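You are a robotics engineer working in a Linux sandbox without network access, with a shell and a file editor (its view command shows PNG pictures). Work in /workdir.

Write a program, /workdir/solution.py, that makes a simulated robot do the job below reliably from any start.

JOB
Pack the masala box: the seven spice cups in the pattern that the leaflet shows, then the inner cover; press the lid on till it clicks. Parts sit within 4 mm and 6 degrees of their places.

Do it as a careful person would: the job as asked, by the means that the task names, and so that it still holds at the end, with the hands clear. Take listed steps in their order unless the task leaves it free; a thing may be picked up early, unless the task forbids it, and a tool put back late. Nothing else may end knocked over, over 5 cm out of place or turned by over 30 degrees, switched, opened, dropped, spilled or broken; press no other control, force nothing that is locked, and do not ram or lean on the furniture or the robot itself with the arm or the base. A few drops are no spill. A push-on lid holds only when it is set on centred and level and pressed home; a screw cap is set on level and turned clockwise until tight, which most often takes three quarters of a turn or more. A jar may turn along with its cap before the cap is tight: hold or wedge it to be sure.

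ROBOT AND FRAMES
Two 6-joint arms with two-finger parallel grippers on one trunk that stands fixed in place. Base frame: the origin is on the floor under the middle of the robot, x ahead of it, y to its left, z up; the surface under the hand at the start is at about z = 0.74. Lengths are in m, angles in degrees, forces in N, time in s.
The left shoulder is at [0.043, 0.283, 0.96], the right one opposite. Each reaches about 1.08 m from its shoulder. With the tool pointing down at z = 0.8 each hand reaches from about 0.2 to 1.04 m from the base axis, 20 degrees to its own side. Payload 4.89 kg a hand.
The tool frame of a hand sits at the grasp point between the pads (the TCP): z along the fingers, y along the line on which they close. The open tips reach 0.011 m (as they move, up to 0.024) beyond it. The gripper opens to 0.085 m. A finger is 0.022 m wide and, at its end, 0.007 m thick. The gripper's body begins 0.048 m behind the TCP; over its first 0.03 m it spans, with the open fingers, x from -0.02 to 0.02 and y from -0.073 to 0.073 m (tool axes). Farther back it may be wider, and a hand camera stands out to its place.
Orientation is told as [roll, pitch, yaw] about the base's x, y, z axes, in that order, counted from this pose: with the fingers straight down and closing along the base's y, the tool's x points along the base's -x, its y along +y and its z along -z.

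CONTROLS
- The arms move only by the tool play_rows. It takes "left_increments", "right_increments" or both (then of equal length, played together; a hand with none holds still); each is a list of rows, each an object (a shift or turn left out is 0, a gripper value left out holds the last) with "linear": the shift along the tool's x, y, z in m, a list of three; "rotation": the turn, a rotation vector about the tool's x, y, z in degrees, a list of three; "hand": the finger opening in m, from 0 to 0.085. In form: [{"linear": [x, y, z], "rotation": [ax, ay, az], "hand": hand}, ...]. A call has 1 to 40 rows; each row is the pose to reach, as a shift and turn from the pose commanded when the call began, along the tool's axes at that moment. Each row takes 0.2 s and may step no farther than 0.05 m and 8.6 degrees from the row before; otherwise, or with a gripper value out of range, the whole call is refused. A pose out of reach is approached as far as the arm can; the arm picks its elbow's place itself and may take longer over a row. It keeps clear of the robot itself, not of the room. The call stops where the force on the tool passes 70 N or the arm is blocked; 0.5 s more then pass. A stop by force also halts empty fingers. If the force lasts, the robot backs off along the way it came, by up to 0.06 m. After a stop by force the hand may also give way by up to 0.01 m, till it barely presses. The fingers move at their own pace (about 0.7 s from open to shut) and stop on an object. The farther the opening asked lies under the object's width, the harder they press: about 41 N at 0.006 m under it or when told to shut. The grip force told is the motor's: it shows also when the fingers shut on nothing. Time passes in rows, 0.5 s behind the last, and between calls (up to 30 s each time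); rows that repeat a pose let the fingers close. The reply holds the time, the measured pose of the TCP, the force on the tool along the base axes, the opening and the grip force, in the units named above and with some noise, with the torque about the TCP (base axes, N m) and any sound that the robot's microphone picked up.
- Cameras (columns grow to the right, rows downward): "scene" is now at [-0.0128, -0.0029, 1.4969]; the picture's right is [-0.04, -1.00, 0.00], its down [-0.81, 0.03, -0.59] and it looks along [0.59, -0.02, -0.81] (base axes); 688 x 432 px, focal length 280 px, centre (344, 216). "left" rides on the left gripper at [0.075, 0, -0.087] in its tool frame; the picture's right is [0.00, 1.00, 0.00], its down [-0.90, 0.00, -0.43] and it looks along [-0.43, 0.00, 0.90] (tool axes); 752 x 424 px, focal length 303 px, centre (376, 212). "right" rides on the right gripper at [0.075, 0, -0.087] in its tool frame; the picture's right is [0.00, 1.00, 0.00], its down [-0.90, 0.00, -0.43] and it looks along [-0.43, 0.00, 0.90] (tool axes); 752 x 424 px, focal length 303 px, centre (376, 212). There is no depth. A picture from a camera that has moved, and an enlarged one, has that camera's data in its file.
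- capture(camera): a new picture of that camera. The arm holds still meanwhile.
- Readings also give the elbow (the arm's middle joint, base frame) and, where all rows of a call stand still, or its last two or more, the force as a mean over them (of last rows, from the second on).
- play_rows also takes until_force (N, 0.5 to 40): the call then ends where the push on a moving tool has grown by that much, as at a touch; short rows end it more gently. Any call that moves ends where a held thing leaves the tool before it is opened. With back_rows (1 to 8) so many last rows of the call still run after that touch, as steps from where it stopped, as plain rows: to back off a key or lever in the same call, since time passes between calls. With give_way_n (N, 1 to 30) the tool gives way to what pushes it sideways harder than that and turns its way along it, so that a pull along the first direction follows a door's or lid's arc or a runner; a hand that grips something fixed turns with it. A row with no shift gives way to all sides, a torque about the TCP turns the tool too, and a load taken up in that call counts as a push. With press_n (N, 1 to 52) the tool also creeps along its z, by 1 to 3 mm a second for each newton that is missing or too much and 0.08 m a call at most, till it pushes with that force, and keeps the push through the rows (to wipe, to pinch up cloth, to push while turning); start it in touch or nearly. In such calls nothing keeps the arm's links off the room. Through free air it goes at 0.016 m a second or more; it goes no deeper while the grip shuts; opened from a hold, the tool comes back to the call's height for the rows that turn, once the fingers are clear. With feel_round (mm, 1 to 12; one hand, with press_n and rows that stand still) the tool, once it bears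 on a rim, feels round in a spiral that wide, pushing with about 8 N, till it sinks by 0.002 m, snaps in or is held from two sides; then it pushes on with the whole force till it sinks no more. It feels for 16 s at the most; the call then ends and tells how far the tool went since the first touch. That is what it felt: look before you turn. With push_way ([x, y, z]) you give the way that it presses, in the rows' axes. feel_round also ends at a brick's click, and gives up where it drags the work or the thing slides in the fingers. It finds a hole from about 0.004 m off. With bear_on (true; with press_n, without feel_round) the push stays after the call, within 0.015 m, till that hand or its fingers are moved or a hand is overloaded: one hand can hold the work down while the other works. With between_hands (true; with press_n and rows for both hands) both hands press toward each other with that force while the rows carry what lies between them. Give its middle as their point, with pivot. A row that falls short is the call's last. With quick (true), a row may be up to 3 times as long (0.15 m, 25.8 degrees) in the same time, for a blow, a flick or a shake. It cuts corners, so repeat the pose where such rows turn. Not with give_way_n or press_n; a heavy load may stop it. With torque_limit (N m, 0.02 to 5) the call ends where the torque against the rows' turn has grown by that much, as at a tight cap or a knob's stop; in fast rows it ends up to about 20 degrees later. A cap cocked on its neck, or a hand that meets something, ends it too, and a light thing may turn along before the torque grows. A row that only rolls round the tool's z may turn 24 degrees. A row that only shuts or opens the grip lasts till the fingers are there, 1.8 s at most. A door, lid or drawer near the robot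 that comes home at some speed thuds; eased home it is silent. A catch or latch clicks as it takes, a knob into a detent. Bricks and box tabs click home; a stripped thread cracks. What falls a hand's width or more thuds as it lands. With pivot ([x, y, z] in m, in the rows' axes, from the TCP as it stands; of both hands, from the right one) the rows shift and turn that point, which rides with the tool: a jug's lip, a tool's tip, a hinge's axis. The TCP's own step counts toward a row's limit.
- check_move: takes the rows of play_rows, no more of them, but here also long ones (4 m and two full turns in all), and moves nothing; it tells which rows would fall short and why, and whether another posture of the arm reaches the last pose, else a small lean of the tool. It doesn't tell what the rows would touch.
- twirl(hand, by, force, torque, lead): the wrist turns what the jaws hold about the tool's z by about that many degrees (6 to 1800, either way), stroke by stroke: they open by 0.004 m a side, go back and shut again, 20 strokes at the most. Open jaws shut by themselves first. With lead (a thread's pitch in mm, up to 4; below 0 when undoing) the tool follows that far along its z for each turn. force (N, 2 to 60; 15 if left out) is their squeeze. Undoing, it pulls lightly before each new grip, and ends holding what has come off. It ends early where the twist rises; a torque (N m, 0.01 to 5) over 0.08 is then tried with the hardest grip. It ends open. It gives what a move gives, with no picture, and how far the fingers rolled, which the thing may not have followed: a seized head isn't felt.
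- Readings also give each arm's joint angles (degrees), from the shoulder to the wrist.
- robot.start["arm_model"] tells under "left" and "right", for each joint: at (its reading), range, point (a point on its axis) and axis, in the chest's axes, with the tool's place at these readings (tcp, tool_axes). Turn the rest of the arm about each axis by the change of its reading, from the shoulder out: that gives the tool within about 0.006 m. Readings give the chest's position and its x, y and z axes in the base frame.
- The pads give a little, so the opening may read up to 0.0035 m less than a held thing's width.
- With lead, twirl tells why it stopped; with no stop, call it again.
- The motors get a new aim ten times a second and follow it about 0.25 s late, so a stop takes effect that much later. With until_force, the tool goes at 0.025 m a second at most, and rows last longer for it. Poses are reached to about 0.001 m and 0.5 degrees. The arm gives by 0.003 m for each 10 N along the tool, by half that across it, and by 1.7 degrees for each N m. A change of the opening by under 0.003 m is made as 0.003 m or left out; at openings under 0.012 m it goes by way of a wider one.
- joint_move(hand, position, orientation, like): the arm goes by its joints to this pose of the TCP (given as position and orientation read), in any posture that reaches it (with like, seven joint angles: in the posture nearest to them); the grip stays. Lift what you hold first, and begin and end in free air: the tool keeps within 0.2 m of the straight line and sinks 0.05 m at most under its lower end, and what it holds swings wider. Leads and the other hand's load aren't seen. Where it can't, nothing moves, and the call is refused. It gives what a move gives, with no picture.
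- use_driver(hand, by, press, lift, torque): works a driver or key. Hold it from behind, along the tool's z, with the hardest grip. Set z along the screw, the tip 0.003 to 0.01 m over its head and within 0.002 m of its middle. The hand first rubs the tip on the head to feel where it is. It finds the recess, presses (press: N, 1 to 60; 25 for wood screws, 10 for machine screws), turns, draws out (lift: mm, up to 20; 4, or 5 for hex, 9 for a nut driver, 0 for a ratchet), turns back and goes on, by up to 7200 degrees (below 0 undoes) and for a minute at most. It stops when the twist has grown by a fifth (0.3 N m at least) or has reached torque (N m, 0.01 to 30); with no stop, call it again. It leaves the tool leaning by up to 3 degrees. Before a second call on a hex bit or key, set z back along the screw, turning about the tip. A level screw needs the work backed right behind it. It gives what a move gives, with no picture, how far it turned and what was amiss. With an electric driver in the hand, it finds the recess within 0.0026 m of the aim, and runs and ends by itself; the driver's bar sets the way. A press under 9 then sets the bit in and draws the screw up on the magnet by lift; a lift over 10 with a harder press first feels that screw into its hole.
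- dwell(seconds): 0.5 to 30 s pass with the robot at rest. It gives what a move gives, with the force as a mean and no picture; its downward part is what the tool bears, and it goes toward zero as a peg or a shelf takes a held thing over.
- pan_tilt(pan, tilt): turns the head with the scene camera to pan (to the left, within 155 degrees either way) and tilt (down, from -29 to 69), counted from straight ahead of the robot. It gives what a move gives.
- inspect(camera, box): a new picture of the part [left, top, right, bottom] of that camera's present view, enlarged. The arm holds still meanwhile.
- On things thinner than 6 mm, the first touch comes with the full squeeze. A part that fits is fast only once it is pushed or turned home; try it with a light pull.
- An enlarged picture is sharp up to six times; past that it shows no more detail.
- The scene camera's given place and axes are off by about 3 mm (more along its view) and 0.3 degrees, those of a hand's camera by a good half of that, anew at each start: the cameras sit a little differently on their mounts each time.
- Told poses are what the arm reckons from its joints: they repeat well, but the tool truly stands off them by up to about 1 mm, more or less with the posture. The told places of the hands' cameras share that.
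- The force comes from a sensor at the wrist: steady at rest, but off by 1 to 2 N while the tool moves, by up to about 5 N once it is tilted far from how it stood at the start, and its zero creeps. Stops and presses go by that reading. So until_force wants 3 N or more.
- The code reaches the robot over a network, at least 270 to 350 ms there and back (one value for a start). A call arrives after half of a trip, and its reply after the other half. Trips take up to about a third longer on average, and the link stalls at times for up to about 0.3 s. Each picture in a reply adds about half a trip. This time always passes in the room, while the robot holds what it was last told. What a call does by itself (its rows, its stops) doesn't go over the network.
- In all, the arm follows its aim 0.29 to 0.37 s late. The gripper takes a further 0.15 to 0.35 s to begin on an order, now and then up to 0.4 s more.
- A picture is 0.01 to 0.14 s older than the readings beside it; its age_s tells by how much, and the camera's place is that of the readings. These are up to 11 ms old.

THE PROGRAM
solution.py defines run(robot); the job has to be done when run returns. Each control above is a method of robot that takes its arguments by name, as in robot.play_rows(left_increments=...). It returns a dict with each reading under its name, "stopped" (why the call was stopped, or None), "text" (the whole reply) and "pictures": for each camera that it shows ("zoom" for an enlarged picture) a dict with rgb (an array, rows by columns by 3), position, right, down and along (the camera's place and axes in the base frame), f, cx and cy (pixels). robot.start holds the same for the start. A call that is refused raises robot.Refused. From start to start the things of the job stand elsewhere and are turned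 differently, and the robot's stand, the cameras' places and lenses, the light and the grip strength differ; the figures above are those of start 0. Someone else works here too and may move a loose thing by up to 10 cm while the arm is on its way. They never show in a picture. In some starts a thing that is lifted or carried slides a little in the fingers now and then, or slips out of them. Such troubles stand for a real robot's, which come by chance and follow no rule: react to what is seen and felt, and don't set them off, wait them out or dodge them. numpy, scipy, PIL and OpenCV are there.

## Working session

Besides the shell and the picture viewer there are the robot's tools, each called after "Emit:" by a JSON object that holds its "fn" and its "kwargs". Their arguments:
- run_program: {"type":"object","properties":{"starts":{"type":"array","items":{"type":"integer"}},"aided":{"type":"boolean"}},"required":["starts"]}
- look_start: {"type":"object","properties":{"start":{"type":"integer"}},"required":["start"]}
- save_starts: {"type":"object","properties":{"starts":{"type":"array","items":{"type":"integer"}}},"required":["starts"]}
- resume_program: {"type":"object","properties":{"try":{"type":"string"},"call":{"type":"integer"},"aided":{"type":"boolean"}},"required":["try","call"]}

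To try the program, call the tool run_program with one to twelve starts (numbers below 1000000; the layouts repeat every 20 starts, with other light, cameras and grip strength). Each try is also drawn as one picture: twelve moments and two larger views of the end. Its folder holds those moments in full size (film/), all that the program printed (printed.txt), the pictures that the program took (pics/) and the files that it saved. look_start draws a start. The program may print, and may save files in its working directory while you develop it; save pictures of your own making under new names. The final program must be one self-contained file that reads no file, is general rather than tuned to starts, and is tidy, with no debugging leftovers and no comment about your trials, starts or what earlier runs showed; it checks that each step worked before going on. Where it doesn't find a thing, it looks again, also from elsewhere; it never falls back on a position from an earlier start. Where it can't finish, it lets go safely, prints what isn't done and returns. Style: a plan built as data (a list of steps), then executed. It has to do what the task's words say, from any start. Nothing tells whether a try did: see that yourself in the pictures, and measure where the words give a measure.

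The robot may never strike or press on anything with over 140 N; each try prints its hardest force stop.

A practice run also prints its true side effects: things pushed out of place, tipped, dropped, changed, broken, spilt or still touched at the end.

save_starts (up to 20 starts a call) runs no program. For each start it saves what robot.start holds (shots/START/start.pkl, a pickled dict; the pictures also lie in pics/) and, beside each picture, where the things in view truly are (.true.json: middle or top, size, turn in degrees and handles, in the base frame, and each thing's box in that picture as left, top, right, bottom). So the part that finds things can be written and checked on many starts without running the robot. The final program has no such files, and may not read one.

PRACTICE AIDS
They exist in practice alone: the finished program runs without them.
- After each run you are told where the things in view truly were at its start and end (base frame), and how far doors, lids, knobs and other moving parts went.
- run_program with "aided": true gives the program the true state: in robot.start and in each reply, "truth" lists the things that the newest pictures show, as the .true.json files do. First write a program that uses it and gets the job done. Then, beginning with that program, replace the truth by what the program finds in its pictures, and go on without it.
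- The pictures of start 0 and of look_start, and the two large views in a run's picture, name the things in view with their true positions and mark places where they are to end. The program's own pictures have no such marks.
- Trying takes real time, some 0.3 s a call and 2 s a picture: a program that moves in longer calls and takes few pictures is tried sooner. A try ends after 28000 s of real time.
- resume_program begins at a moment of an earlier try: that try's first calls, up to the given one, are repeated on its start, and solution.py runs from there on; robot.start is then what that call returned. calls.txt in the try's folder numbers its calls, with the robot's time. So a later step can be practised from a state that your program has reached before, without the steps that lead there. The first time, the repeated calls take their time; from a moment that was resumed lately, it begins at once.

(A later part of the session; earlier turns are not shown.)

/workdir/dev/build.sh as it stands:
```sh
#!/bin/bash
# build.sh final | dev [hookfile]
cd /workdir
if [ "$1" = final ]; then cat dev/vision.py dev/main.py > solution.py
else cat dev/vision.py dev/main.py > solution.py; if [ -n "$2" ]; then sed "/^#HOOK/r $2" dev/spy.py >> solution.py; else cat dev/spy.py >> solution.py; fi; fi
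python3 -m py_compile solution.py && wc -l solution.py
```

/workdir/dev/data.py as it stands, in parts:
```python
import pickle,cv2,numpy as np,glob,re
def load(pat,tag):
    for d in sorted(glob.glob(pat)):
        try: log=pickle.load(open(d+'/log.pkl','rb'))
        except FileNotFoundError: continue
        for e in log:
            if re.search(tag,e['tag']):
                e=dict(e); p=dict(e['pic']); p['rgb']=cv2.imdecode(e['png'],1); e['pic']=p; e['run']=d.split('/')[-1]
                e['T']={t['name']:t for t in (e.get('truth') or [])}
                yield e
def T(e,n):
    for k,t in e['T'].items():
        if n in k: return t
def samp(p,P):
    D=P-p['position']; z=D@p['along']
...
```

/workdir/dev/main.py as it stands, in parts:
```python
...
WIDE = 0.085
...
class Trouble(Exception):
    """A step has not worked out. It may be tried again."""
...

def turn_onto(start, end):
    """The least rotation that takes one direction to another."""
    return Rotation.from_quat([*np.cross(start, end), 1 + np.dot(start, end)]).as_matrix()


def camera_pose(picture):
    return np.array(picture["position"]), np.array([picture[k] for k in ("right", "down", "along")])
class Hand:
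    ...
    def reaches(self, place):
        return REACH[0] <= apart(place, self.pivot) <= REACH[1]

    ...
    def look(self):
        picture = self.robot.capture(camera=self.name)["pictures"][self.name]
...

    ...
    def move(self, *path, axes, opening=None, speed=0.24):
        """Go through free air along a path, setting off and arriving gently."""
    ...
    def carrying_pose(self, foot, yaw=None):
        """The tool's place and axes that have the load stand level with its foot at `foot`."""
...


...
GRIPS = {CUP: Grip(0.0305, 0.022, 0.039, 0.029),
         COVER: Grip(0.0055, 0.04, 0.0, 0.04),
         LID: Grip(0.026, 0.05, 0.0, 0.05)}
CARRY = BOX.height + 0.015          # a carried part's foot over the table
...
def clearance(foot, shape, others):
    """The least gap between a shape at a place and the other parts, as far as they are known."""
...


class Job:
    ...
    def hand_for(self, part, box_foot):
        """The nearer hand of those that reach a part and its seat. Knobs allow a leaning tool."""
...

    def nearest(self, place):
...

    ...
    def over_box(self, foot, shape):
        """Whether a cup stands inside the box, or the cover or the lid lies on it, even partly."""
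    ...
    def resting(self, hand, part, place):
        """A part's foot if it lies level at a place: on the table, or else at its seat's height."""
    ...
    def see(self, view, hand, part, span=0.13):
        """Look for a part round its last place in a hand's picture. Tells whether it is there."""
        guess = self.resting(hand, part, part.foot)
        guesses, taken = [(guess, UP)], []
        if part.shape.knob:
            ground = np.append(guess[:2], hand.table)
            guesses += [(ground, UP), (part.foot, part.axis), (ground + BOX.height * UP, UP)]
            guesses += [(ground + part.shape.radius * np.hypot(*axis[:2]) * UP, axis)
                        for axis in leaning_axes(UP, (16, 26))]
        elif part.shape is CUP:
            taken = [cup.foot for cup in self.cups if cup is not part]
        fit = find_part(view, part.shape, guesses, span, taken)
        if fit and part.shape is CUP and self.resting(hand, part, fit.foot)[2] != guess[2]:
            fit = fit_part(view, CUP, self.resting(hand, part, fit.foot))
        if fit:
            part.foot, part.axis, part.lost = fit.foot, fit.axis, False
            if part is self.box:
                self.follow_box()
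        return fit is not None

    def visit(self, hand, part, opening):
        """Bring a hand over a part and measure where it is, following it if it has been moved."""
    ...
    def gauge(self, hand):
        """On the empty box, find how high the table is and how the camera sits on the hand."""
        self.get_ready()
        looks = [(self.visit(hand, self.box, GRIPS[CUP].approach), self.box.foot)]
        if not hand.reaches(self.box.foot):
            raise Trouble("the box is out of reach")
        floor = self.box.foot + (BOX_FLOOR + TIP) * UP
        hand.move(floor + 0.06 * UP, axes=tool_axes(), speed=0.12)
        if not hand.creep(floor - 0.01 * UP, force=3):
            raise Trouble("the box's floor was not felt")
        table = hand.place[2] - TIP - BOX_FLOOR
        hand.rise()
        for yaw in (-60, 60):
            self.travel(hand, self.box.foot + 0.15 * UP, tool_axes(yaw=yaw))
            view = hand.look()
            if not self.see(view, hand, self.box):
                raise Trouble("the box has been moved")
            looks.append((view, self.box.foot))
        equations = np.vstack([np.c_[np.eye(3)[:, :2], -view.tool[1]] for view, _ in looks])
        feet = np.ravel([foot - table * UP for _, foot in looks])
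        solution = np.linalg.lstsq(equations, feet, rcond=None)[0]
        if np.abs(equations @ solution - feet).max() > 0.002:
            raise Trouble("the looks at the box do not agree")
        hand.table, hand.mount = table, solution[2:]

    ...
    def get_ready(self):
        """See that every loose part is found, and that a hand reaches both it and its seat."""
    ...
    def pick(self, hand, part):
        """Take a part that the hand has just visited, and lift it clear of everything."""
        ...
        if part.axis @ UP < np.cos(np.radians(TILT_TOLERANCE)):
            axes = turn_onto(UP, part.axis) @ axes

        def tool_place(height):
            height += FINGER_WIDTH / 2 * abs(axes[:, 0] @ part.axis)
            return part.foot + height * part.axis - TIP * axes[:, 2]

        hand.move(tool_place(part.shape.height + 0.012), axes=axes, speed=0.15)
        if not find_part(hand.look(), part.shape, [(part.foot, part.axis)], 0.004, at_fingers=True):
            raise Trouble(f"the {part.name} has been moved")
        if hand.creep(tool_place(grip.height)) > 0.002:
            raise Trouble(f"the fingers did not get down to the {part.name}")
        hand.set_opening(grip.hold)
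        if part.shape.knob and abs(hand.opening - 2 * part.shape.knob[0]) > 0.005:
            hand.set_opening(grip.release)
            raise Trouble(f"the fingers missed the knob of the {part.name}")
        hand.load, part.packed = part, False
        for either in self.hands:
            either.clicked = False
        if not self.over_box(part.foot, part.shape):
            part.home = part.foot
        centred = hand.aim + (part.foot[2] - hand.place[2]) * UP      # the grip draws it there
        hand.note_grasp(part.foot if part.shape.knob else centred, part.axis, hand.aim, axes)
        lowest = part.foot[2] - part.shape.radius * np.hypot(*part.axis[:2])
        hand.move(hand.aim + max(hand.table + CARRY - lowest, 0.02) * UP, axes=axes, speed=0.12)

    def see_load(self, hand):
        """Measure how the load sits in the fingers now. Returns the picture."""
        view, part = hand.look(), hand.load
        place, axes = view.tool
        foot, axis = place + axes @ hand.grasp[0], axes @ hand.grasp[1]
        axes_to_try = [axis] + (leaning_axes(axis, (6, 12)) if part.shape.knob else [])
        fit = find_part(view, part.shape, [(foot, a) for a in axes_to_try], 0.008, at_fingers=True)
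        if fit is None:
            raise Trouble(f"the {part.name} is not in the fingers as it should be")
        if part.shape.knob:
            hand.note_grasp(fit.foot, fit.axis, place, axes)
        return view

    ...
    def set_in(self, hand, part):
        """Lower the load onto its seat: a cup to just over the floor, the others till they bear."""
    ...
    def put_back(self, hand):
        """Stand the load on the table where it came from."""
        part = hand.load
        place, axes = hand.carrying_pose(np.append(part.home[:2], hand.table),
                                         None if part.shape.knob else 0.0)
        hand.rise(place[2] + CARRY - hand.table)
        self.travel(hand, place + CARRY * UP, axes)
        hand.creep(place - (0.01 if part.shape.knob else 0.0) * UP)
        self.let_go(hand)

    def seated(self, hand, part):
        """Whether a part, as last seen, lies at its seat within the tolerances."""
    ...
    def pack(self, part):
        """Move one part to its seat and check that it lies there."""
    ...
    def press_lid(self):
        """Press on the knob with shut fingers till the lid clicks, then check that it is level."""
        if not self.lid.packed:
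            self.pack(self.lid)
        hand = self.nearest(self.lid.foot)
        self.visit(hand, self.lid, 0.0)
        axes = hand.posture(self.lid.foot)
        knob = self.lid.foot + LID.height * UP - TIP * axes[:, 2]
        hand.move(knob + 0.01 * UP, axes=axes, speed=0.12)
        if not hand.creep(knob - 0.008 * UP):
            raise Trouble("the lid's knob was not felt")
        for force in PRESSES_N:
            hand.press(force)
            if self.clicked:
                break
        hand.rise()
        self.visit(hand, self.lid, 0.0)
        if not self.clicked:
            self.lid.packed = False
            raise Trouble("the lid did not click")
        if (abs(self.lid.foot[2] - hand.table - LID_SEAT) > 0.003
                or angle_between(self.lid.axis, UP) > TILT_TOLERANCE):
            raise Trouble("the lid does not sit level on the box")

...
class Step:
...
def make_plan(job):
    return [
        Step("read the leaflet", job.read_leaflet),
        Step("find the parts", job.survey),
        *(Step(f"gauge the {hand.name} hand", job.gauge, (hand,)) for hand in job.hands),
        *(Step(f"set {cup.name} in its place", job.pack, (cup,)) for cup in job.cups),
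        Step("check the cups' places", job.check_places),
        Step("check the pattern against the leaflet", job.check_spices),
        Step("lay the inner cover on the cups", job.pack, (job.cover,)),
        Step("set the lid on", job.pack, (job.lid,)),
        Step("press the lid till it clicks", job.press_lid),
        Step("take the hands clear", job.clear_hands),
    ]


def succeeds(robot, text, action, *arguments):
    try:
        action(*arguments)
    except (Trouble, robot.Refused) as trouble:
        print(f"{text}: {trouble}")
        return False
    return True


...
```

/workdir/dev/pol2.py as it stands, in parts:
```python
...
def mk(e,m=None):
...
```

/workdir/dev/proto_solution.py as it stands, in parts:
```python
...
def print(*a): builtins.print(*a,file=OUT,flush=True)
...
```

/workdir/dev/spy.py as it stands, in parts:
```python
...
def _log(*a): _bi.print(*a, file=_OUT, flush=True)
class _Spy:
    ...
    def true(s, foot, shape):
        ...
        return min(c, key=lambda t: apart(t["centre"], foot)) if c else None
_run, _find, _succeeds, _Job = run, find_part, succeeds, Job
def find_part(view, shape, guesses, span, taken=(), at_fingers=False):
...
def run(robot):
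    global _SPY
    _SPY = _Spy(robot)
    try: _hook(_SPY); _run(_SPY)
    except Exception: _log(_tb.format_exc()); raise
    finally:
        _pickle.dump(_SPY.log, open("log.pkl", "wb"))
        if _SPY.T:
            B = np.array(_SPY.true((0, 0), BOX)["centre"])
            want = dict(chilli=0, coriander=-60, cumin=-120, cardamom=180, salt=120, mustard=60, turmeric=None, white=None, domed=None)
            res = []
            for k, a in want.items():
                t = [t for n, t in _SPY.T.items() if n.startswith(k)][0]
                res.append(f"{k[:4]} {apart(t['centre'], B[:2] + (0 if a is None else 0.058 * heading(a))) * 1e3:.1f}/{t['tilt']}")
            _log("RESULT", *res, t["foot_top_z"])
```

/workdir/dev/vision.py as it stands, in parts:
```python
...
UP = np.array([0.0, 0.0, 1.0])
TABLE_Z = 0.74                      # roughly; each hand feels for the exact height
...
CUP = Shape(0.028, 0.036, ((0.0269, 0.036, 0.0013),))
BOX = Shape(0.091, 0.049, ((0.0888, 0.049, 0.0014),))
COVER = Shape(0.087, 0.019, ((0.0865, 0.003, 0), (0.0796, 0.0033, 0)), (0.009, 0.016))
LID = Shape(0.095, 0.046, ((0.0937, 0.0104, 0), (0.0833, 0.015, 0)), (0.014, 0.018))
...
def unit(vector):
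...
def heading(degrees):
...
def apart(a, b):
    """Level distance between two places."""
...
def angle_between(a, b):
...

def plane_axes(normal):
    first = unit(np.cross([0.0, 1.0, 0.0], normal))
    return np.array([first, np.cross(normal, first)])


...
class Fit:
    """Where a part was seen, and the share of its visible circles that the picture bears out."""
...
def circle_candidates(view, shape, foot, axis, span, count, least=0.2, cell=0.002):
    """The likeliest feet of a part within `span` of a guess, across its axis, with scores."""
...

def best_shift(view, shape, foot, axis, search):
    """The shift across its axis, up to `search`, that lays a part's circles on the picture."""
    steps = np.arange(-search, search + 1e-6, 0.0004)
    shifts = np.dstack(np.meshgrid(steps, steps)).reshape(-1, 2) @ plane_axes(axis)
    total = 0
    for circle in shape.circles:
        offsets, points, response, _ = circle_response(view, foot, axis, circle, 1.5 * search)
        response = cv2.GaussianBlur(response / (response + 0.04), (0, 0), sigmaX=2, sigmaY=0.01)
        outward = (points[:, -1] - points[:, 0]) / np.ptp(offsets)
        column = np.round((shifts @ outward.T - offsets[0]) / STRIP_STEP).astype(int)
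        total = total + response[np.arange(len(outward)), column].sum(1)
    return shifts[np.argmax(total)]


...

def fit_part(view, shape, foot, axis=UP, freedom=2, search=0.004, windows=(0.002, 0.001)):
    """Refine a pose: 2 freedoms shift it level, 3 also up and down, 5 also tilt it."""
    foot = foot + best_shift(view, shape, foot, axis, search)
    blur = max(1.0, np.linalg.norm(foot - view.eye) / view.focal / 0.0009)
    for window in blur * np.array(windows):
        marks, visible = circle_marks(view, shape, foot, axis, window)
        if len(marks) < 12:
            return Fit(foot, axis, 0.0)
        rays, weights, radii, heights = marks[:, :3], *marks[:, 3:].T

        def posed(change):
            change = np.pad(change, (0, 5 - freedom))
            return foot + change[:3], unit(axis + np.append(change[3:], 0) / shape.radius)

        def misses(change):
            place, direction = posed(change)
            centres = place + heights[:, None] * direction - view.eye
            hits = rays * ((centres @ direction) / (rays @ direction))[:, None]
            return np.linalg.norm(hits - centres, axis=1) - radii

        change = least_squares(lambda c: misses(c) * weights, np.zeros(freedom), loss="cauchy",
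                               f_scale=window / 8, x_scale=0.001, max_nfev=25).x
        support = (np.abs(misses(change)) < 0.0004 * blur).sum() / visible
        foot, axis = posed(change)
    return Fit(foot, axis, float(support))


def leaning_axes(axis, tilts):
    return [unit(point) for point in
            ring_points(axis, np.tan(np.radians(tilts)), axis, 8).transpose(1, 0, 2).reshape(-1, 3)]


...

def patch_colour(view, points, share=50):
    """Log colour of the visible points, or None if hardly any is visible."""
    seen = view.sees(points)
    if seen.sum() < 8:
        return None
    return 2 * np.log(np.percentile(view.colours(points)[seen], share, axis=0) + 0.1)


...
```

View /workdir/view/a.png

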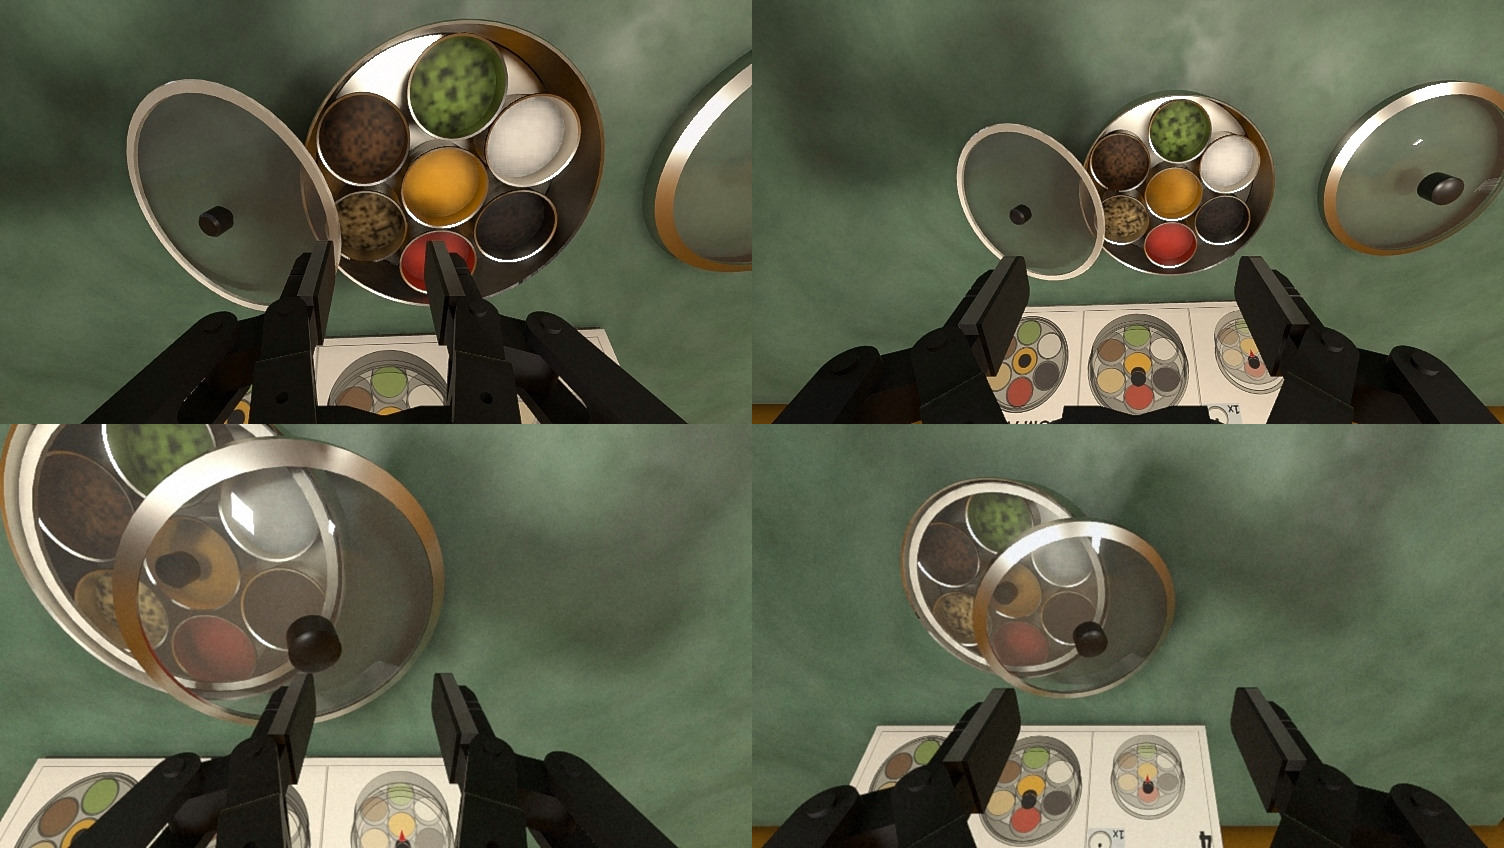

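```bash
cd /workdir && python3 - <<'E'
s=open('dev/vision.py').read()
def rep(old,new):
    global s
    assert s.count(old)==1,(s.count(old),old)
    s=s.replace(old,new)
a=s.index('def leaning_axes'); b=s.index('def patch_colour')
s=s[:a]+'''def leaning_axis(bearing, tilt):
    sideways, upward = heading(tilt)[::-1]
    return np.append(sideways * heading(bearing), upward)


def leaning_poses(shape, middle):
    """The ways in which a disc may lean on the box, with its outer edge on the table."""
    return [(middle + np.append(distance * heading(bearing), shape.radius * heading(tilt)[1]),
             leaning_axis(bearing, tilt)) for bearing in range(0, 360, 20)
            for distance in (0.08, 0.12, 0.16) for tilt in (17, 22, 28)]


def find_part(view, shape, guesses, span, taken=(), at_fingers=False):
    """A part's pose within `span` of one of the guesses (foot, axis), or None."""
    freedom = 5 if shape.knob else 3 if at_fingers or shape is BOX else 2
    windows = (0.004, 0.002, 0.001) if shape.knob else (0.002, 0.001)
    candidates = [(score, place, axis) for foot, axis in guesses for place, score
                  in circle_candidates(view, shape, foot, axis, (span, span), 3 + 2 * len(taken))
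                  if all(apart(place, other) > 0.04 for other in taken)]
    candidates.sort(key=lambda candidate: -candidate[0])
    best, rating = None, 0.7 if shape.knob else 0.9 if at_fingers else 1.1
    for score, place, axis in candidates[:min(3 * len(guesses), 16)]:
        fit = fit_part(view, shape, place, axis, freedom, windows=windows)
        merit = fit.support + (0 if shape.knob else score)
        if merit > rating and (shape is not BOX or abs(fit.foot[2] - place[2]) < 0.008):
            best, rating = fit, merit
    return best


'''+s[b:]
open('dev/vision.py','w').write(s)

s=open('dev/main.py').read()
rep('''        guesses, taken = [(guess, UP)], []
        if part.shape.knob:
            ground = np.append(guess[:2], hand.table)
            guesses += [(ground, UP), (part.foot, part.axis), (ground + BOX.height * UP, UP)]
            guesses += [(ground + part.shape.radius * np.hypot(*axis[:2]) * UP, axis)
                        for axis in leaning_axes(UP, (16, 26))]
        elif part.shape is CUP:
            taken = [cup.foot for cup in self.cups if cup is not part]
        fit = find_part(view, part.shape, guesses, span, taken)
        if fit and part.shape is CUP and self.resting(hand, part, fit.foot)[2] != guess[2]:
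            fit = fit_part(view, CUP, self.resting(hand, part, fit.foot))
''','''        if part.shape.knob:
            levels = [(np.append(guess[:2], hand.table + height), UP)
                      for height in (0, part.seat[2], BOX.height)]
            fit = (find_part(view, part.shape, levels, span)
                   or find_part(view, part.shape, leaning_poses(part.shape, self.box.foot), 0.03))
        else:
            taken = [cup.foot for cup in self.cups if part.shape is CUP and cup is not part]
            fit = find_part(view, part.shape, [(guess, UP)], span, taken)
            if fit and self.resting(hand, part, fit.foot)[2] != guess[2]:
                fit = fit_part(view, part.shape, self.resting(hand, part, fit.foot))
''')
rep('''        axes_to_try = [axis] + (leaning_axes(axis, (6, 12)) if part.shape.knob else [])
        fit = find_part(view, part.shape, [(foot, a) for a in axes_to_try], 0.008, at_fingers=True)
        if fit is None:
''','''        fit = find_part(view, part.shape, [(foot, axis)], 0.008, at_fingers=True)
        if fit is None and part.shape.knob:
            sagging = [(foot, turn_onto(UP, axis) @ leaning_axis(bearing, tilt))
                       for bearing in range(0, 360, 45) for tilt in (6, 12)]
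            fit = find_part(view, part.shape, sagging, 0.015, at_fingers=True)
        if fit is None:
''')
rep('''        """Stand the load on the table where it came from."""
        part = hand.load
        place, axes = hand.carrying_pose(np.append(part.home[:2], hand.table),
                                         None if part.shape.knob else 0.0)
''','''        """Stand the load on the table: where it came from, or else where a packed part stood."""
        part = hand.load
        others = [other for other in self.loose if other is not part]
        spots = [part.home] + [other.home for other in self.parts
                               if other.packed and other.home[0] < self.box.foot[0]]
        spot = max(spots, key=lambda spot: (hand.reaches(spot),
                                            min(clearance(spot, part.shape, others), 0.005)))
        place, axes = hand.carrying_pose(np.append(spot[:2], hand.table),
                                         None if part.shape.knob else 0.0)
''')
rep('''        self.get_ready()
        hand = self.hand_for(part, self.box.foot)
        if part.shape.knob:
            if self.over_box(part.foot, part.shape):
                self.pick(hand, part)
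                self.put_back(hand)
            self.visit(hand, self.box, WIDE)    # once carried, the part hides the box
        self.pick(hand, part)
        self.set_in(hand, part)
        view = hand.look()
        seen = (part is self.lid or self.see(view, hand, self.box)) and self.see(view, hand, part)
        part.packed = seen and self.seated(hand, part) or part is self.lid and self.clicked
        if not part.packed:
            raise Trouble(f"the {part.name} does not lie at its seat")
''','''        if part.shape.knob and not part.lost and self.over_box(part.foot, part.shape):
            self.take_off(part)
        self.get_ready()
        hand = self.hand_for(part, self.box.foot)
        if part.shape.knob:
            self.visit(hand, self.box, WIDE)    # once carried, the part hides the box
        self.pick(hand, part)
        self.set_in(hand, part)
        view = hand.look()
        seen = (part is self.lid or self.see(view, hand, self.box)) and self.see(view, hand, part)
        part.packed = seen and self.seated(hand, part)
        if not part.packed:
            raise Trouble(f"the {part.name} does not lie at its seat")

    def take_off(self, part):
        """Move the cover or the lid from the box to the table, by the hand that it leans to."""
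        self.visit(self.nearest(part.foot), part, GRIPS[part.shape].approach)
        if self.over_box(part.foot, part.shape):
            hand = self.nearest(part.foot + 0.3 * part.axis)
            self.pick(hand, part)
            self.put_back(hand)

    def set_lid(self):
        """A lid that has clicked is home, and lifting it again would take the box along."""
        if not (self.lid.packed or self.clicked):
            self.pack(self.lid)
''')
rep('''        if not self.lid.packed:
            self.pack(self.lid)
        hand = self.nearest(self.lid.foot)
''','''        self.set_lid()
        hand = self.nearest(self.lid.foot)
''')
rep('''Step("set the lid on", job.pack, (job.lid,)),''','''Step("set the lid on", job.set_lid),''')
open('dev/main.py','w').write(s)
E
cat > dev/t12.py <<'E'
# replay: knobbed parts in visits
import sys; sys.path.insert(0,'dev')
from pol2 import *
from multiprocessing import Pool
import time
np.set_printoptions(precision=1,suppress=True,linewidth=200)
def work(d):
    rows=[]
    for e in load(d,r'^\d+ (visit|pack)'):
        for f in e.get('finds',[])[:2]:
            if f['shape']<2 or f['held']: continue
            sh=[CUP,BOX,COVER,LID][f['shape']]; t=T(e,['','','inner cover','domed'][f['shape']]); b=T(e,'round masala')
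            if not t: continue
            v=mk(e,e['mounts'][e['cam']][0]); tab=e['mounts'][e['cam']][1]; g=f['guesses'][0][0]; t0=time.time()
            fit=find_part(v,sh,[(np.append(g[:2],tab+h),UP) for h in (0,0.04,0.049)],0.13); st=1
            if not fit and b: fit=find_part(v,sh,leaning_poses(sh,np.append(b['centre'][:2],tab)),0.03); st=2
            if not fit: rows.append((e['run'],e['tag'][:14],'NONE',t['tilt'])); break
            err=(fit.foot+fit.axis*sh.height/2-t['centre'])*1e3; tl=angle_between(fit.axis,UP)
            if t['tilt']>2 or st==2 or np.abs(err).max()>2 or abs(tl-t['tilt'])>1.5: rows.append((e['run'],e['tag'][:14],st,round(fit.support,2),err,round(tl,1),t['tilt'],round(time.time()-t0,1)))
            break
    return rows
if __name__=='__main__':
    for r in sum(Pool(2).map(work,sorted(sum([glob.glob('runs/'+p) for p in sys.argv[1:]],[]))),[]): print(*r)
E
python3 dev/t12.py '018*' '017*'
```

```text
017_start18 153 visit<pick 1 0.95 [3.1 0.2 0.5] 5.0 0 0.6
018_start1 160 visit<pick 1 0.93 [-0.  -1.3 -0.7] 5.3 5 0.8
018_start1 168 visit<pick 1 0.94 [ 0.1 -0.4 -1.6] 5.4 5 0.9
018_start2 160 visit<pick 1 0.7 [ 0.2  0.8 -0.5] 4.3 4 0.8
018_start2 162 visit<pick 1 0.89 [-0.   1.5  0.3] 3.8 4 0.8
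018_start2 164 visit<pick NONE 4
018_start3 180 visit<pick 2 0.97 [0.  0.4 0.6] 21.7 22 5.6
018_start3 182 visit<pick 2 0.86 [0.1 1.  0.8] 21.6 22 5.3
018_start3 184 visit<pick 2 0.84 [0.2 0.4 0.5] 22.0 22 4.7
018_start3 211 visit<pick 1 0.86 [-0.4 -0.6  0.2] 4.7 5 0.7
018_start3 213 visit<pick 1 0.9 [-1.  -0.2 -0.1] 4.8 5 0.8
018_start3 215 visit<pick NONE 5
018_start3 226 visit<pick 2 0.89 [-1.  -0.4 -0.1] 19.8 19 4.8
018_start3 228 visit<pick 2 0.86 [-1.1 -0.1  0.3] 19.1 19 5.5
018_start4 218 visit<pick 1 0.8 [ 1.4  0.5 -0.4] 19.2 19 0.8
018_start4 220 visit<pick 2 0.85 [ 1.1 -0.2 -0.7] 19.1 19 6.2
018_start4 230 visit<pick 2 0.81 [-0.4  0.6  0.3] 21.0 21 5.7
018_start4 232 visit<pick 2 0.87 [-0.2  0.1  0.4] 21.1 21 6.1
018_start4 234 visit<pick 2 0.76 [-0.3 -0.   0.1] 21.0 21 5.9
018_start5 154 visit<pick NONE 19
018_start5 156 visit<pick 2 0.81 [-0.7  0.4  0.4] 18.7 19 4.7
```

```bash
cd /workdir && grep -h "see #16[024] " runs/018_start2/out.txt; grep -h "see #21[135] " runs/018_start3/out.txt; cat > /tmp/x.py <<'E'
import sys; sys.path.insert(0,'dev')
from pol2 import *
np.set_printoptions(precision=1,suppress=True,linewidth=200)
L=[]
for run,n,sh,nm in (('018_start2',164,COVER,'inner cover'),('018_start3',215,LID,'domed'),('018_start5',154,COVER,'inner cover')):
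    e=list(load('runs/'+run,f'^{n} '))[0]; v=mk(e,e['mounts'][e['cam']][0]); t=T(e,nm); L.append(e['pic']['rgb'])
    g=e['finds'][0]['guesses']; print(run,len(e['finds']),[(np.round(a,3).tolist(),np.round(b,2).tolist()) for a,b in g[:3]])
    G=[(np.append(g[0][0][:2],.74+h),UP) for h in (0,.04,.049)] if n!=154 else leaning_poses(sh,np.append(T(e,'round masala')['centre'][:2],.74))
    C=sorted([(s,p,a) for f,a in G for p,s in circle_candidates(v,sh,f,a,(.13,.13) if n!=154 else (.03,.03),3)],key=lambda c:-c[0])[:16]
    for s,p,a in C:
        f=fit_part(v,sh,p,a,5,windows=(0.004,0.002,0.001)); print('  %.2f %.2f'%(s,f.support),(p+a*sh.height/2-t['centre'])*1e3,(f.foot+f.axis*sh.height/2-t['centre'])*1e3,round(angle_between(a,UP)),round(angle_between(f.axis,UP),1))
cv2.imwrite('view/a.png',np.hstack(L[:2])[:,:,::-1])
E
python3 /tmp/x.py
```

```text
      see #160 cover NONE 4.3s
      see #162 cover sup 0.90 at [0.6478, -0.0991, 0.7868] tilt 3.8 err [-0.   1.5  0.3] true tilt 4 0.3s
      see #164 cover sup 0.94 at [0.6479, -0.0996, 0.7869] tilt 3.9 err [0.  1.  0.4] true tilt 4 0.7s
      see #211 lid NONE 4.4s
      see #213 lid sup 0.91 at [0.6425, 0.075, 0.786] tilt 4.9 err [-1.  -0.2 -0.1] true tilt 5 0.2s
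      see #215 lid sup 0.88 at [0.6427, 0.0747, 0.7865] tilt 4.8 err [-0.6 -0.6  0.4] true tilt 5 0.7s
018_start2 1 [([0.648, -0.099, 0.781], [0.0, 0.0, 1.0]), ([0.648, -0.099, 0.741], [0.0, 0.0, 1.0]), ([0.648, -0.099, 0.787], [0.02, 0.06, 1.0])]
  0.89 0.94 [ 0.8 -2.1  2.5] [0.  1.  0.4] 0 3.9
  0.83 0.60 [ 0.8 -4.1 -6.5] [ 0.5  0.7 -1.1] 0 5.5
  0.70 0.38 [-1.2  9.9  2.5] [0.3 6.8 3.3] 0 0.7
  0.67 0.34 [-1.2  7.9 -6.5] [-1.1  9.2 -8.1] 0 6.4
  0.58 0.33 [-11.2  -2.1   2.5] [-7.2 -4.3  1.4] 0 3.6
  0.56 0.29 [12.8 -4.1 -6.5] [10.2 -2.7 -2.3] 0 1.5
  0.38 0.22 [ -5.2  17.9 -46.5] [ -5.1  16.3 -45.7] 0 3.0
  0.37 0.20 [ -5.2  -0.1 -46.5] [ -2.7  -4.7 -40.3] 0 11.8
  0.37 0.23 [ 38.8 -34.1 -46.5] [ 37.1 -35.6 -43.1] 0 6.1
018_start3 1 [([0.642, 0.075, 0.78], [0.0, 0.0, 1.0]), ([0.642, 0.075, 0.74], [0.0, 0.0, 1.0]), ([0.642, 0.075, 0.786], [0.02, 0.08, 1.0])]
  0.68 0.69 [-2.5 -3.  -6. ] [-0.3 -1.3 -1.8] 0 4.6
  0.65 0.88 [-0.5 -3.   3. ] [-0.6 -0.6  0.4] 0 4.8
  0.57 0.28 [-12.5  -7.    3. ] [-9.1 -6.8  2.8] 0 1.4
  0.55 0.28 [  3.5 -17.   -6. ] [ 0.8 -7.5 -7.4] 0 10.8
  0.54 0.30 [-16.5  -7.   -6. ] [-11.2  -5.9  -8.4] 0 3.1
  0.53 0.32 [ -2.5 -15.    3. ] [ -5.5 -11.1   5. ] 0 2.6
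  0.38 0.28 [  5.5  -1.  -46. ] [  5.6  -2.  -40.8] 0 1.7
  0.37 0.32 [ 11.5  11.  -46. ] [  6.6   4.9 -44.4] 0 3.7
  0.36 0.25 [ 23.5  19.  -46. ] [ 18.8  18.3 -47.5] 0 2.2
018_start5 1 [([0.707, -0.137, 0.78], [0.0, 0.0, 1.0]), ([0.707, -0.137, 0.74], [0.0, 0.0, 1.0]), ([0.707, -0.137, 0.74], [-0.0, 0.0, 1.0])]
  0.80 0.51 [-1.1  5.7 11.1] [-0.8  3.2  3.1] 22 20.7
  0.77 0.60 [0.5 3.1 1.5] [-1.   6.5  8.4] 17 19.5
  0.66 0.35 [  2.9   2.3 -11.1] [  3.1  -4.4 -16.5] 17 18.1
  0.64 0.41 [ 0.7  2.4 -6.5] [-0.3  0.4 -6.1] 22 20.4
  0.63 0.28 [-4.2 14.8 26.6] [-1.3  7.5 17.7] 28 27.3
  0.54 0.38 [ 1.2 16.9 15.4] [-2.3 15.9 21. ] 22 24.5
  0.51 0.34 [-13.2   2.   10.5] [-6.   5.2 11.2] 22 22.5
  0.50 0.35 [ 3.4  5.9 21.3] [-0.5 -2.1  2.5] 28 23.6
  0.50 0.36 [10.6 10.8  3.3] [ 5.4  4.9 -2.4] 17 15.4
  0.48 0.32 [-12.6   5.9  22.7] [-5.8 -3.   3.1] 28 23.6
  0.47 0.28 [ 14.9   2.3 -11.7] [  5.5  -2.4 -12. ] 17 16.9
  0.47 0.40 [-11.5   3.1   2.2] [-8.   7.   7.9] 17 18.6
  0.45 0.34 [ -9.1   2.3 -10.4] [-8.   7.5  5.7] 17 19.9
  0.43 0.22 [-3.4  8.   1.7] [-0.8  4.  -3.1] 28 24.5
  0.43 0.33 [-14.9   2.3  -9.3] [-10.8   3.8  -8.5] 17 17.6
  0.40 0.27 [ 13.4 175.7   9.4] [  9.  175.6  13.3] 17 18.8
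```

View /workdir/view/a.png

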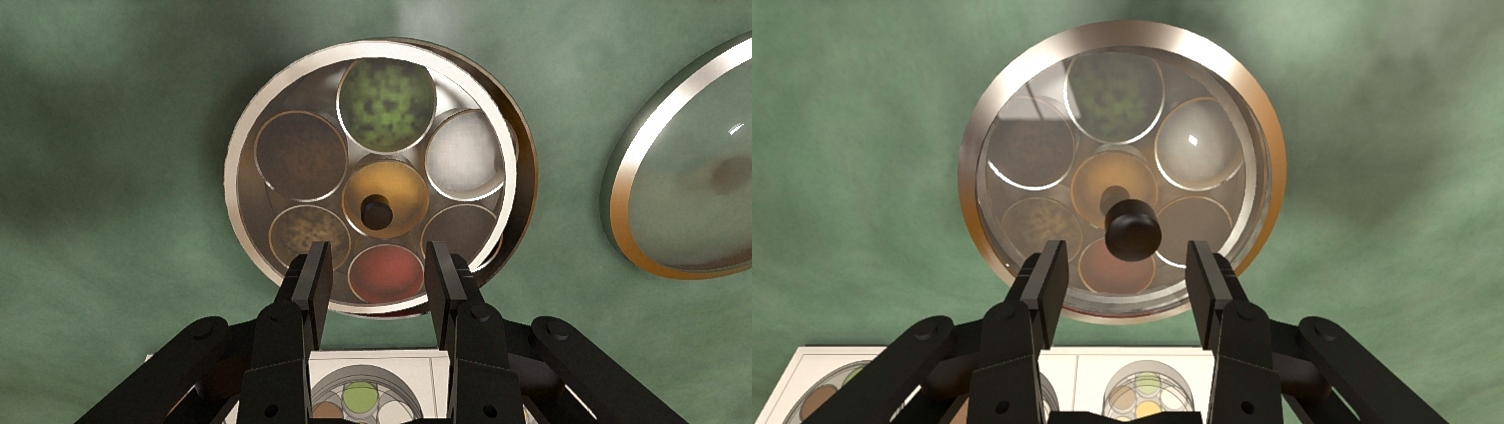

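```bash
cd /workdir && cat > dev/t13.py <<'E'
import sys; sys.path.insert(0,'dev')
from pol2 import *
import vision, re as _re, types, time
from multiprocessing import Pool
src=open('dev/vision.py').read()
def variant(div):
    m=types.ModuleType('v'+str(div)); sys.modules[m.__name__]=m; exec(src.replace('f_scale=window / 8','f_scale=window / %s'%div),m.__dict__); return m
V={8:variant(8),4:variant(4),2:variant(2)}
W={'421':(4,2,1),'44221':(4,4,2,2,1),'64321':(6,4,3,2,1),'4443221':(4,4,4,3,2,2,1),'8643221':(8,6,4,3,2,2,1)}
def work(d):
    rows=[]; rng=np.random.default_rng(0)
    for e in load(d,r'^\d+ (visit|pack)'):
        for f in e.get('finds',[])[:2]:
            if f['shape']<2 or f['held']: continue
            sh=[CUP,BOX,COVER,LID][f['shape']]; t=T(e,['','','inner cover','domed'][f['shape']])
            if not t or t['foot_top_z'][1]<0.79: break
            v=mk(e,e['mounts'][e['cam']][0]); tab=e['mounts'][e['cam']][1]; c=np.array(t['centre'])
            # reference pose
            best=None
            for b in range(0,360,30) if t['tilt']>2 else [0]:
                a=leaning_axis(b,t['tilt']); g=fit_part(v,sh,c-a*sh.height/2,a,5,windows=(.004,.004,.002,.001))
                if best is None or g.support>best.support: best=g
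            if best.support<0.72: break
            for k in range(3):
                a=unit(best.axis+np.append(heading(rng.uniform(0,360))*np.radians(rng.uniform(2,5)),0)); ft=best.foot+[0,0,rng.uniform(-.005,.005)]
                C=circle_candidates(v,sh,ft,a,(.02,.02),1)
                if not C: continue
                for dv,m in V.items():
                    for wn,w in W.items():
                        t0=time.process_time(); g=m.fit_part(v,sh,C[0][0],a,5,windows=np.array(w)/1e3)
                        rows.append((dv,wn,f['shape'],g.support>0.7 and np.linalg.norm(g.foot-best.foot)<.002,g.support>0.7 and np.linalg.norm(g.foot-best.foot)>.002,g.support-best.support,time.process_time()-t0))
            break
    return rows
if __name__=='__main__':
    R=sum(Pool(2).map(work,sorted(sum([glob.glob('runs/'+p) for p in sys.argv[1:]],[]))),[])
    for dv in V:
        for wn in W:
            print(dv,wn.ljust(8),*[np.array([r[3:] for r in R if r[:3]==(dv,wn,s)],float).mean(0).round(2) for s in (2,3)],len(R)//15)
E
time python3 dev/t13.py '018*'
```

```text
8 421      [ 0.75  0.   -0.08  0.04] [ 0.63  0.   -0.11  0.04] 138
8 44221    [ 0.78  0.   -0.07  0.06] [ 0.67  0.   -0.1   0.06] 138
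8 64321    [ 0.79  0.   -0.06  0.06] [ 0.72  0.   -0.09  0.06] 138
8 4443221  [ 0.81  0.   -0.06  0.07] [ 0.72  0.   -0.08  0.08] 138
8 8643221  [ 0.84  0.   -0.05  0.07] [ 0.75  0.   -0.08  0.08] 138
4 421      [ 0.73  0.   -0.07  0.04] [ 0.65  0.01 -0.11  0.04] 138
4 44221    [ 0.78  0.   -0.05  0.05] [ 0.72  0.01 -0.09  0.06] 138
4 64321    [ 0.84  0.   -0.03  0.05] [ 0.75  0.01 -0.08  0.06] 138
4 4443221  [ 0.84  0.   -0.03  0.07] [ 0.76  0.01 -0.08  0.07] 138
4 8643221  [ 0.9   0.   -0.01  0.07] [ 0.67  0.01 -0.11  0.09] 138
2 421      [ 0.7   0.   -0.09  0.03] [ 0.6   0.01 -0.15  0.04] 138
2 44221    [ 0.75  0.02 -0.07  0.05] [ 0.68  0.01 -0.11  0.05] 138
2 64321    [ 0.79  0.   -0.05  0.05] [ 0.67  0.01 -0.13  0.06] 138
2 4443221  [ 0.81  0.   -0.05  0.07] [ 0.75  0.01 -0.09  0.07] 138
2 8643221  [ 0.89  0.   -0.03  0.07] [ 0.47  0.03 -0.21  0.08] 138
real	1m16.440s
user	2m25.178s
sys	0m0.314s
```

```bash
cd /workdir && python3 - <<'E'
s=open('dev/vision.py').read()
def rep(old,new):
    global s
    assert s.count(old)==1,(s.count(old),old)
    s=s.replace(old,new)
a=s.index('def find_part('); b=s.index('def patch_colour')
s=s[:a]+'''def find_disc(view, shape, guesses, span):
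    """The cover's or the lid's pose near one of the guesses (foot, axis), or None."""
    fits = []
    for _ in range(3):
        candidates = [(score, place, axis) for foot, axis in guesses for place, score
                      in circle_candidates(view, shape, foot, axis, (span, span), 2)]
        candidates.sort(key=lambda candidate: -candidate[0])
        fits += [fit_part(view, shape, place, axis, 5, (0.006, 0.004, 0.003, 0.002, 0.001))
                 for _, place, axis in candidates[:6]]
        best = max(fits, key=lambda fit: fit.support, default=Fit(*guesses[0], 0.0))
        if best.support > 0.8:
            break
        span = 0.012
        guesses = [(best.foot, turn_onto(UP, best.axis) @ leaning_axis(bearing, tilt))
                   for bearing in range(0, 360, 45) for tilt in (3, 7)]
    return best if best.support > 0.7 else None


def find_rim(view, shape, foot, axis, span, taken=(), at_fingers=False):
    """A cup's or the box's pose near a guess and away from the places `taken`, or None."""
    candidates = circle_candidates(view, shape, foot, axis, (span, span), 3 + 2 * len(taken))
    free = [(place, score) for place, score in candidates
            if all(apart(place, other) > 0.04 for other in taken)]
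    best, merit = None, 0.9 if at_fingers else 1.1
    for place, score in free[:3]:
        fit = fit_part(view, shape, place, axis, 3 if at_fingers or shape is BOX else 2)
        if score + fit.support > merit and (at_fingers or abs(fit.foot[2] - foot[2]) < 0.008):
            best, merit = fit, score + fit.support
    return best


def find_at_fingers(view, shape, foot, axis):
    """A part that ought to be right at the fingers, or None."""
    if shape.knob:
        return find_disc(view, shape, [(foot, axis)], 0.008)
    return find_rim(view, shape, foot, axis, 0.008, at_fingers=True)


'''+s[b:]
rep('''def fit_part(view, shape, foot, axis=UP, freedom=2, search=0.004, windows=(0.002, 0.001)):''','''def fit_part(view, shape, foot, axis=UP, freedom=2, windows=(0.002, 0.001)):''')
rep('''best_shift(view, shape, foot, axis, search)
    blur''','''best_shift(view, shape, foot, axis)
    blur''')
rep('''def best_shift(view, shape, foot, axis, search):''','''def best_shift(view, shape, foot, axis, search=0.004):''')
rep('''def plane_axes(normal):''','''def turn_onto(start, end):
    """The least rotation that takes one direction to another."""
    return Rotation.from_quat([*np.cross(start, end), 1 + np.dot(start, end)]).as_matrix()


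def plane_axes(normal):''')
open('dev/vision.py','w').write(s)
s=open('dev/main.py').read()
rep('''def turn_onto(start, end):
    """The least rotation that takes one direction to another."""
    return Rotation.from_quat([*np.cross(start, end), 1 + np.dot(start, end)]).as_matrix()


''','')
rep('''            fit = (find_part(view, part.shape, levels, span)
                   or find_part(view, part.shape, leaning''','''            fit = (find_disc(view, part.shape, levels, span)
                   or find_disc(view, part.shape, leaning''')
rep('''find_part(view, part.shape, [(guess, UP)], span, taken)''','''find_rim(view, part.shape, guess, UP, span, taken)''')
rep('''        if not find_part(hand.look(), part.shape, [(part.foot, part.axis)], 0.004, at_fingers=True):
''','''        fit = find_at_fingers(hand.look(), part.shape, part.foot, part.axis)
        if fit is None or apart(fit.foot, part.foot) > 0.005:
''')
rep('''        fit = find_part(view, part.shape, [(foot, axis)], 0.008, at_fingers=True)
        if fit is None and part.shape.knob:
            sagging = [(foot, turn_onto(UP, axis) @ leaning_axis(bearing, tilt))
                       for bearing in range(0, 360, 45) for tilt in (6, 12)]
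            fit = find_part(view, part.shape, sagging, 0.015, at_fingers=True)
''','''        fit = find_at_fingers(view, part.shape, foot, axis)
''')
open('dev/main.py','w').write(s)
s=open('dev/spy.py').read()
a=s.index('_run, _find'); b=s.index('def succeeds')
s=s[:a]+'''_run, _disc, _rim, _succeeds, _Job = run, find_disc, find_rim, succeeds, Job
def _seen(f, view, shape, guesses, span, taken, held):
    _SPY.log[-1].setdefault("finds", []).append(dict(shape=[CUP, BOX, COVER, LID].index(shape), guesses=guesses, span=span, taken=list(taken), held=held))
    t0 = _time.process_time(); fit = f(); t = _SPY.true(guesses[0][0] if fit is None else fit.foot, shape)
    nm = {CUP: "cup", BOX: "box", COVER: "cover", LID: "lid"}[shape]
    msg = "NONE" if fit is None else f"sup {fit.support:.2f} at {np.round(fit.foot, 4).tolist()} tilt {angle_between(fit.axis, UP):.1f}"
    if t and fit: msg += f" err {(fit.foot + fit.axis * shape.height / 2 - t['centre']) * 1e3} true tilt {t['tilt']}"
    _log(f"      see #{_SPY.n} {nm}{' held' if held else ''} {msg} {_time.process_time() - t0:.1f}s")
    return fit
def find_disc(view, shape, guesses, span): return _seen(lambda: _disc(view, shape, guesses, span), view, shape, guesses, span, (), span < 0.01)
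def find_rim(view, shape, foot, axis, span, taken=(), at_fingers=False): return _seen(lambda: _rim(view, shape, foot, axis, span, taken, at_fingers), view, shape, [(foot, axis)], span, taken, at_fingers)
'''+s[b:]
open('dev/spy.py','w').write(s)
E
sed -i 's/find_part/find_disc/g' dev/t12.py; time python3 dev/t12.py '018*' '017*' '016*'
```

```text
017_start18 153 visit<pick 1 0.95 [3.1 0.2 0.5] 5.0 0 0.7
018_start1 160 visit<pick 1 0.93 [-0.  -1.3 -0.7] 5.3 5 0.7
018_start1 168 visit<pick 1 0.94 [ 0.1 -0.4 -1.6] 5.4 5 0.8
018_start2 160 visit<pick 1 0.93 [-0.2  0.9  0.1] 3.8 4 0.6
018_start2 162 visit<pick 1 0.9 [-0.   1.5  0.3] 3.8 4 0.7
018_start2 164 visit<pick 1 0.94 [0.  1.  0.4] 3.9 4 0.9
018_start3 180 visit<pick 1 0.97 [0.  0.4 0.6] 21.7 22 1.8
018_start3 182 visit<pick 1 0.86 [0.1 1.  0.8] 21.6 22 3.2
018_start3 184 visit<pick 1 0.84 [0.2 0.4 0.5] 22.0 22 2.0
018_start3 211 visit<pick 1 0.86 [-0.5 -0.6  0.2] 4.7 5 0.9
018_start3 213 visit<pick 1 0.9 [-1.  -0.2 -0.1] 4.9 5 0.9
018_start3 215 visit<pick 1 0.88 [-0.6 -0.6  0.4] 4.8 5 0.8
018_start3 226 visit<pick 1 0.88 [-1.  -0.4  0.2] 19.5 19 0.7
018_start3 228 visit<pick 2 0.87 [-1.1 -0.1  0.4] 19.1 19 8.0
018_start4 218 visit<pick 1 0.82 [ 1.4  0.4 -0.5] 19.2 19 1.4
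018_start4 220 visit<pick 1 0.87 [ 1.1 -0.2 -0.8] 19.1 19 1.5
018_start4 230 visit<pick 2 0.81 [-0.4  0.6  0.3] 21.0 21 7.8
018_start4 232 visit<pick 2 0.85 [-0.2  0.1  0.4] 21.1 21 7.5
018_start4 234 visit<pick 2 0.78 [-0.3 -0.   0.1] 21.0 21 8.7
018_start5 154 visit<pick 2 0.81 [-0.6  0.1  0.8] 19.3 19 7.8
018_start5 156 visit<pick 2 0.81 [-0.7  0.4  0.4] 18.7 19 6.3
real	1m37.051s
user	2m58.864s
sys	0m0.872s
```

```bash
cd /workdir && cat > dev/t14.py <<'E'
import sys; sys.path.insert(0,'dev')
from pol2 import *
import types
from multiprocessing import Pool
np.set_printoptions(precision=1,suppress=True,linewidth=200)
m=types.ModuleType('vv'); sys.modules['vv']=m; exec(open('dev/vision.py').read().replace('return best if best.support > 0.7 else None','return best'),m.__dict__)
def work(d):
    rows=[]; E=list(load(d,r'^\d+ (visit<pack|pack<set_lid|visit<press|visit<pick)')); TT={}
    for e in E: TT.update(e['T'])
    for e in E[-7:]:
        v=mk(e,e['mounts'][e['cam']][0]); tab=e['mounts'][e['cam']][1]
        for sh,nm in ((COVER,'inner cover'),(LID,'domed')):
            t=T(e,nm)
            if t and apart(t['centre'],v.tool[0])<0.2: continue
            fit=m.find_disc(v,sh,[(np.append(v.tool[0][:2],tab+h),UP) for h in (0,0.04,0.049)],0.13)
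            if t and apart(fit.foot,t['centre'])<0.006: continue
            rows.append((round(fit.support,2),nm,e['run'],e['tag'][:20],fit.foot*1e3,round(angle_between(fit.axis,UP))))
    return rows
if __name__=='__main__':
    R=sum(Pool(2).map(work,sorted(sum([glob.glob('runs/'+p) for p in sys.argv[1:]],[]))),[])
    print(len(R))
    for r in sorted(R,key=lambda r:-r[0])[:14]: print(*r)
E
time python3 dev/t14.py '017*'
```

```text
74
0.71 domed 017_start18 153 visit<pick<pack [ 610.8 -287.   715.3] 12
0.66 domed 017_start11 163 visit<pack [676.6  -3.5 774.4] 0
0.64 domed 017_start12 163 visit<pack [711.4 -96.8 773.8] 0
0.63 inner cover 017_start8 147 visit<pack [725.5 -42.4 788.6] 0
0.62 inner cover 017_start13 165 visit<pick<pack [754.9 241.  744.8] 2
0.61 inner cover 017_start14 169 visit<pick<pack [715.  192.4 745.3] 0
0.61 inner cover 017_start15 142 visit<pack [ 708.1 -162.3  788.9] 0
0.61 domed 017_start16 172 visit<pack [634.   61.4 773.3] 0
0.6 inner cover 017_start14 150 visit<pack [676.3 -27.6 788.3] 0
0.6 inner cover 017_start17 151 visit<pack [762.6 -48.4 788.5] 0
0.59 domed 017_start9 171 visit<pack [714.4  10.5 759.2] 39
0.58 inner cover 017_start11 165 visit<pick<pack [731.4 260.5 744.6] 0
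0.58 domed 017_start13 163 visit<pack [689.6 -91.8 742.5] 0
0.58 domed 017_start15 159 visit<pack [ 708.  -162.7  773.7] 0
real	1m22.200s
user	2m28.687s
sys	0m0.470s
```

```bash
cd /workdir && python3 - <<'E'
s=open('dev/vision.py').read()
def rep(old,new):
    global s
    assert s.count(old)==1,(s.count(old),old)
    s=s.replace(old,new)
rep('''        best = max(fits, key=lambda fit: fit.support, default=Fit(*guesses[0], 0.0))
''','''        fits = [fit for fit in fits if lowest_point(shape, fit.foot, fit.axis) > TABLE_Z - 0.012]
        best = max(fits, key=lambda fit: fit.support, default=Fit(*guesses[0], 0.0))
''')
rep('''    return best if best.support > 0.7 else None''','''    return best if best.support > 0.72 else None''')
rep('''def plane_axes(normal):''','''def lowest_point(shape, foot, axis):
    return foot[2] - shape.radius * np.hypot(*axis[:2])


def plane_axes(normal):''')
open('dev/vision.py','w').write(s)
s=open('dev/main.py').read()
rep('''        lowest = part.foot[2] - part.shape.radius * np.hypot(*part.axis[:2])
        hand.move(hand.aim + max(hand.table + CARRY - lowest, 0.02) * UP, axes=axes, speed=0.12)
''','''        lift = hand.table + CARRY - lowest_point(part.shape, part.foot, part.axis)
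        hand.move(hand.aim + max(lift, 0.02) * UP, axes=axes, speed=0.12)
''')
open('dev/main.py','w').write(s)
E
awk 'length>100{print FILENAME": "FNR}' dev/vision.py dev/main.py; python3 -m pyflakes <(cat dev/vision.py dev/main.py) 2>&1 | head; dev/build.sh dev dev/hook_slip.py
```

```text
python3.13: No module named pyflakes
1218 solution.py
```

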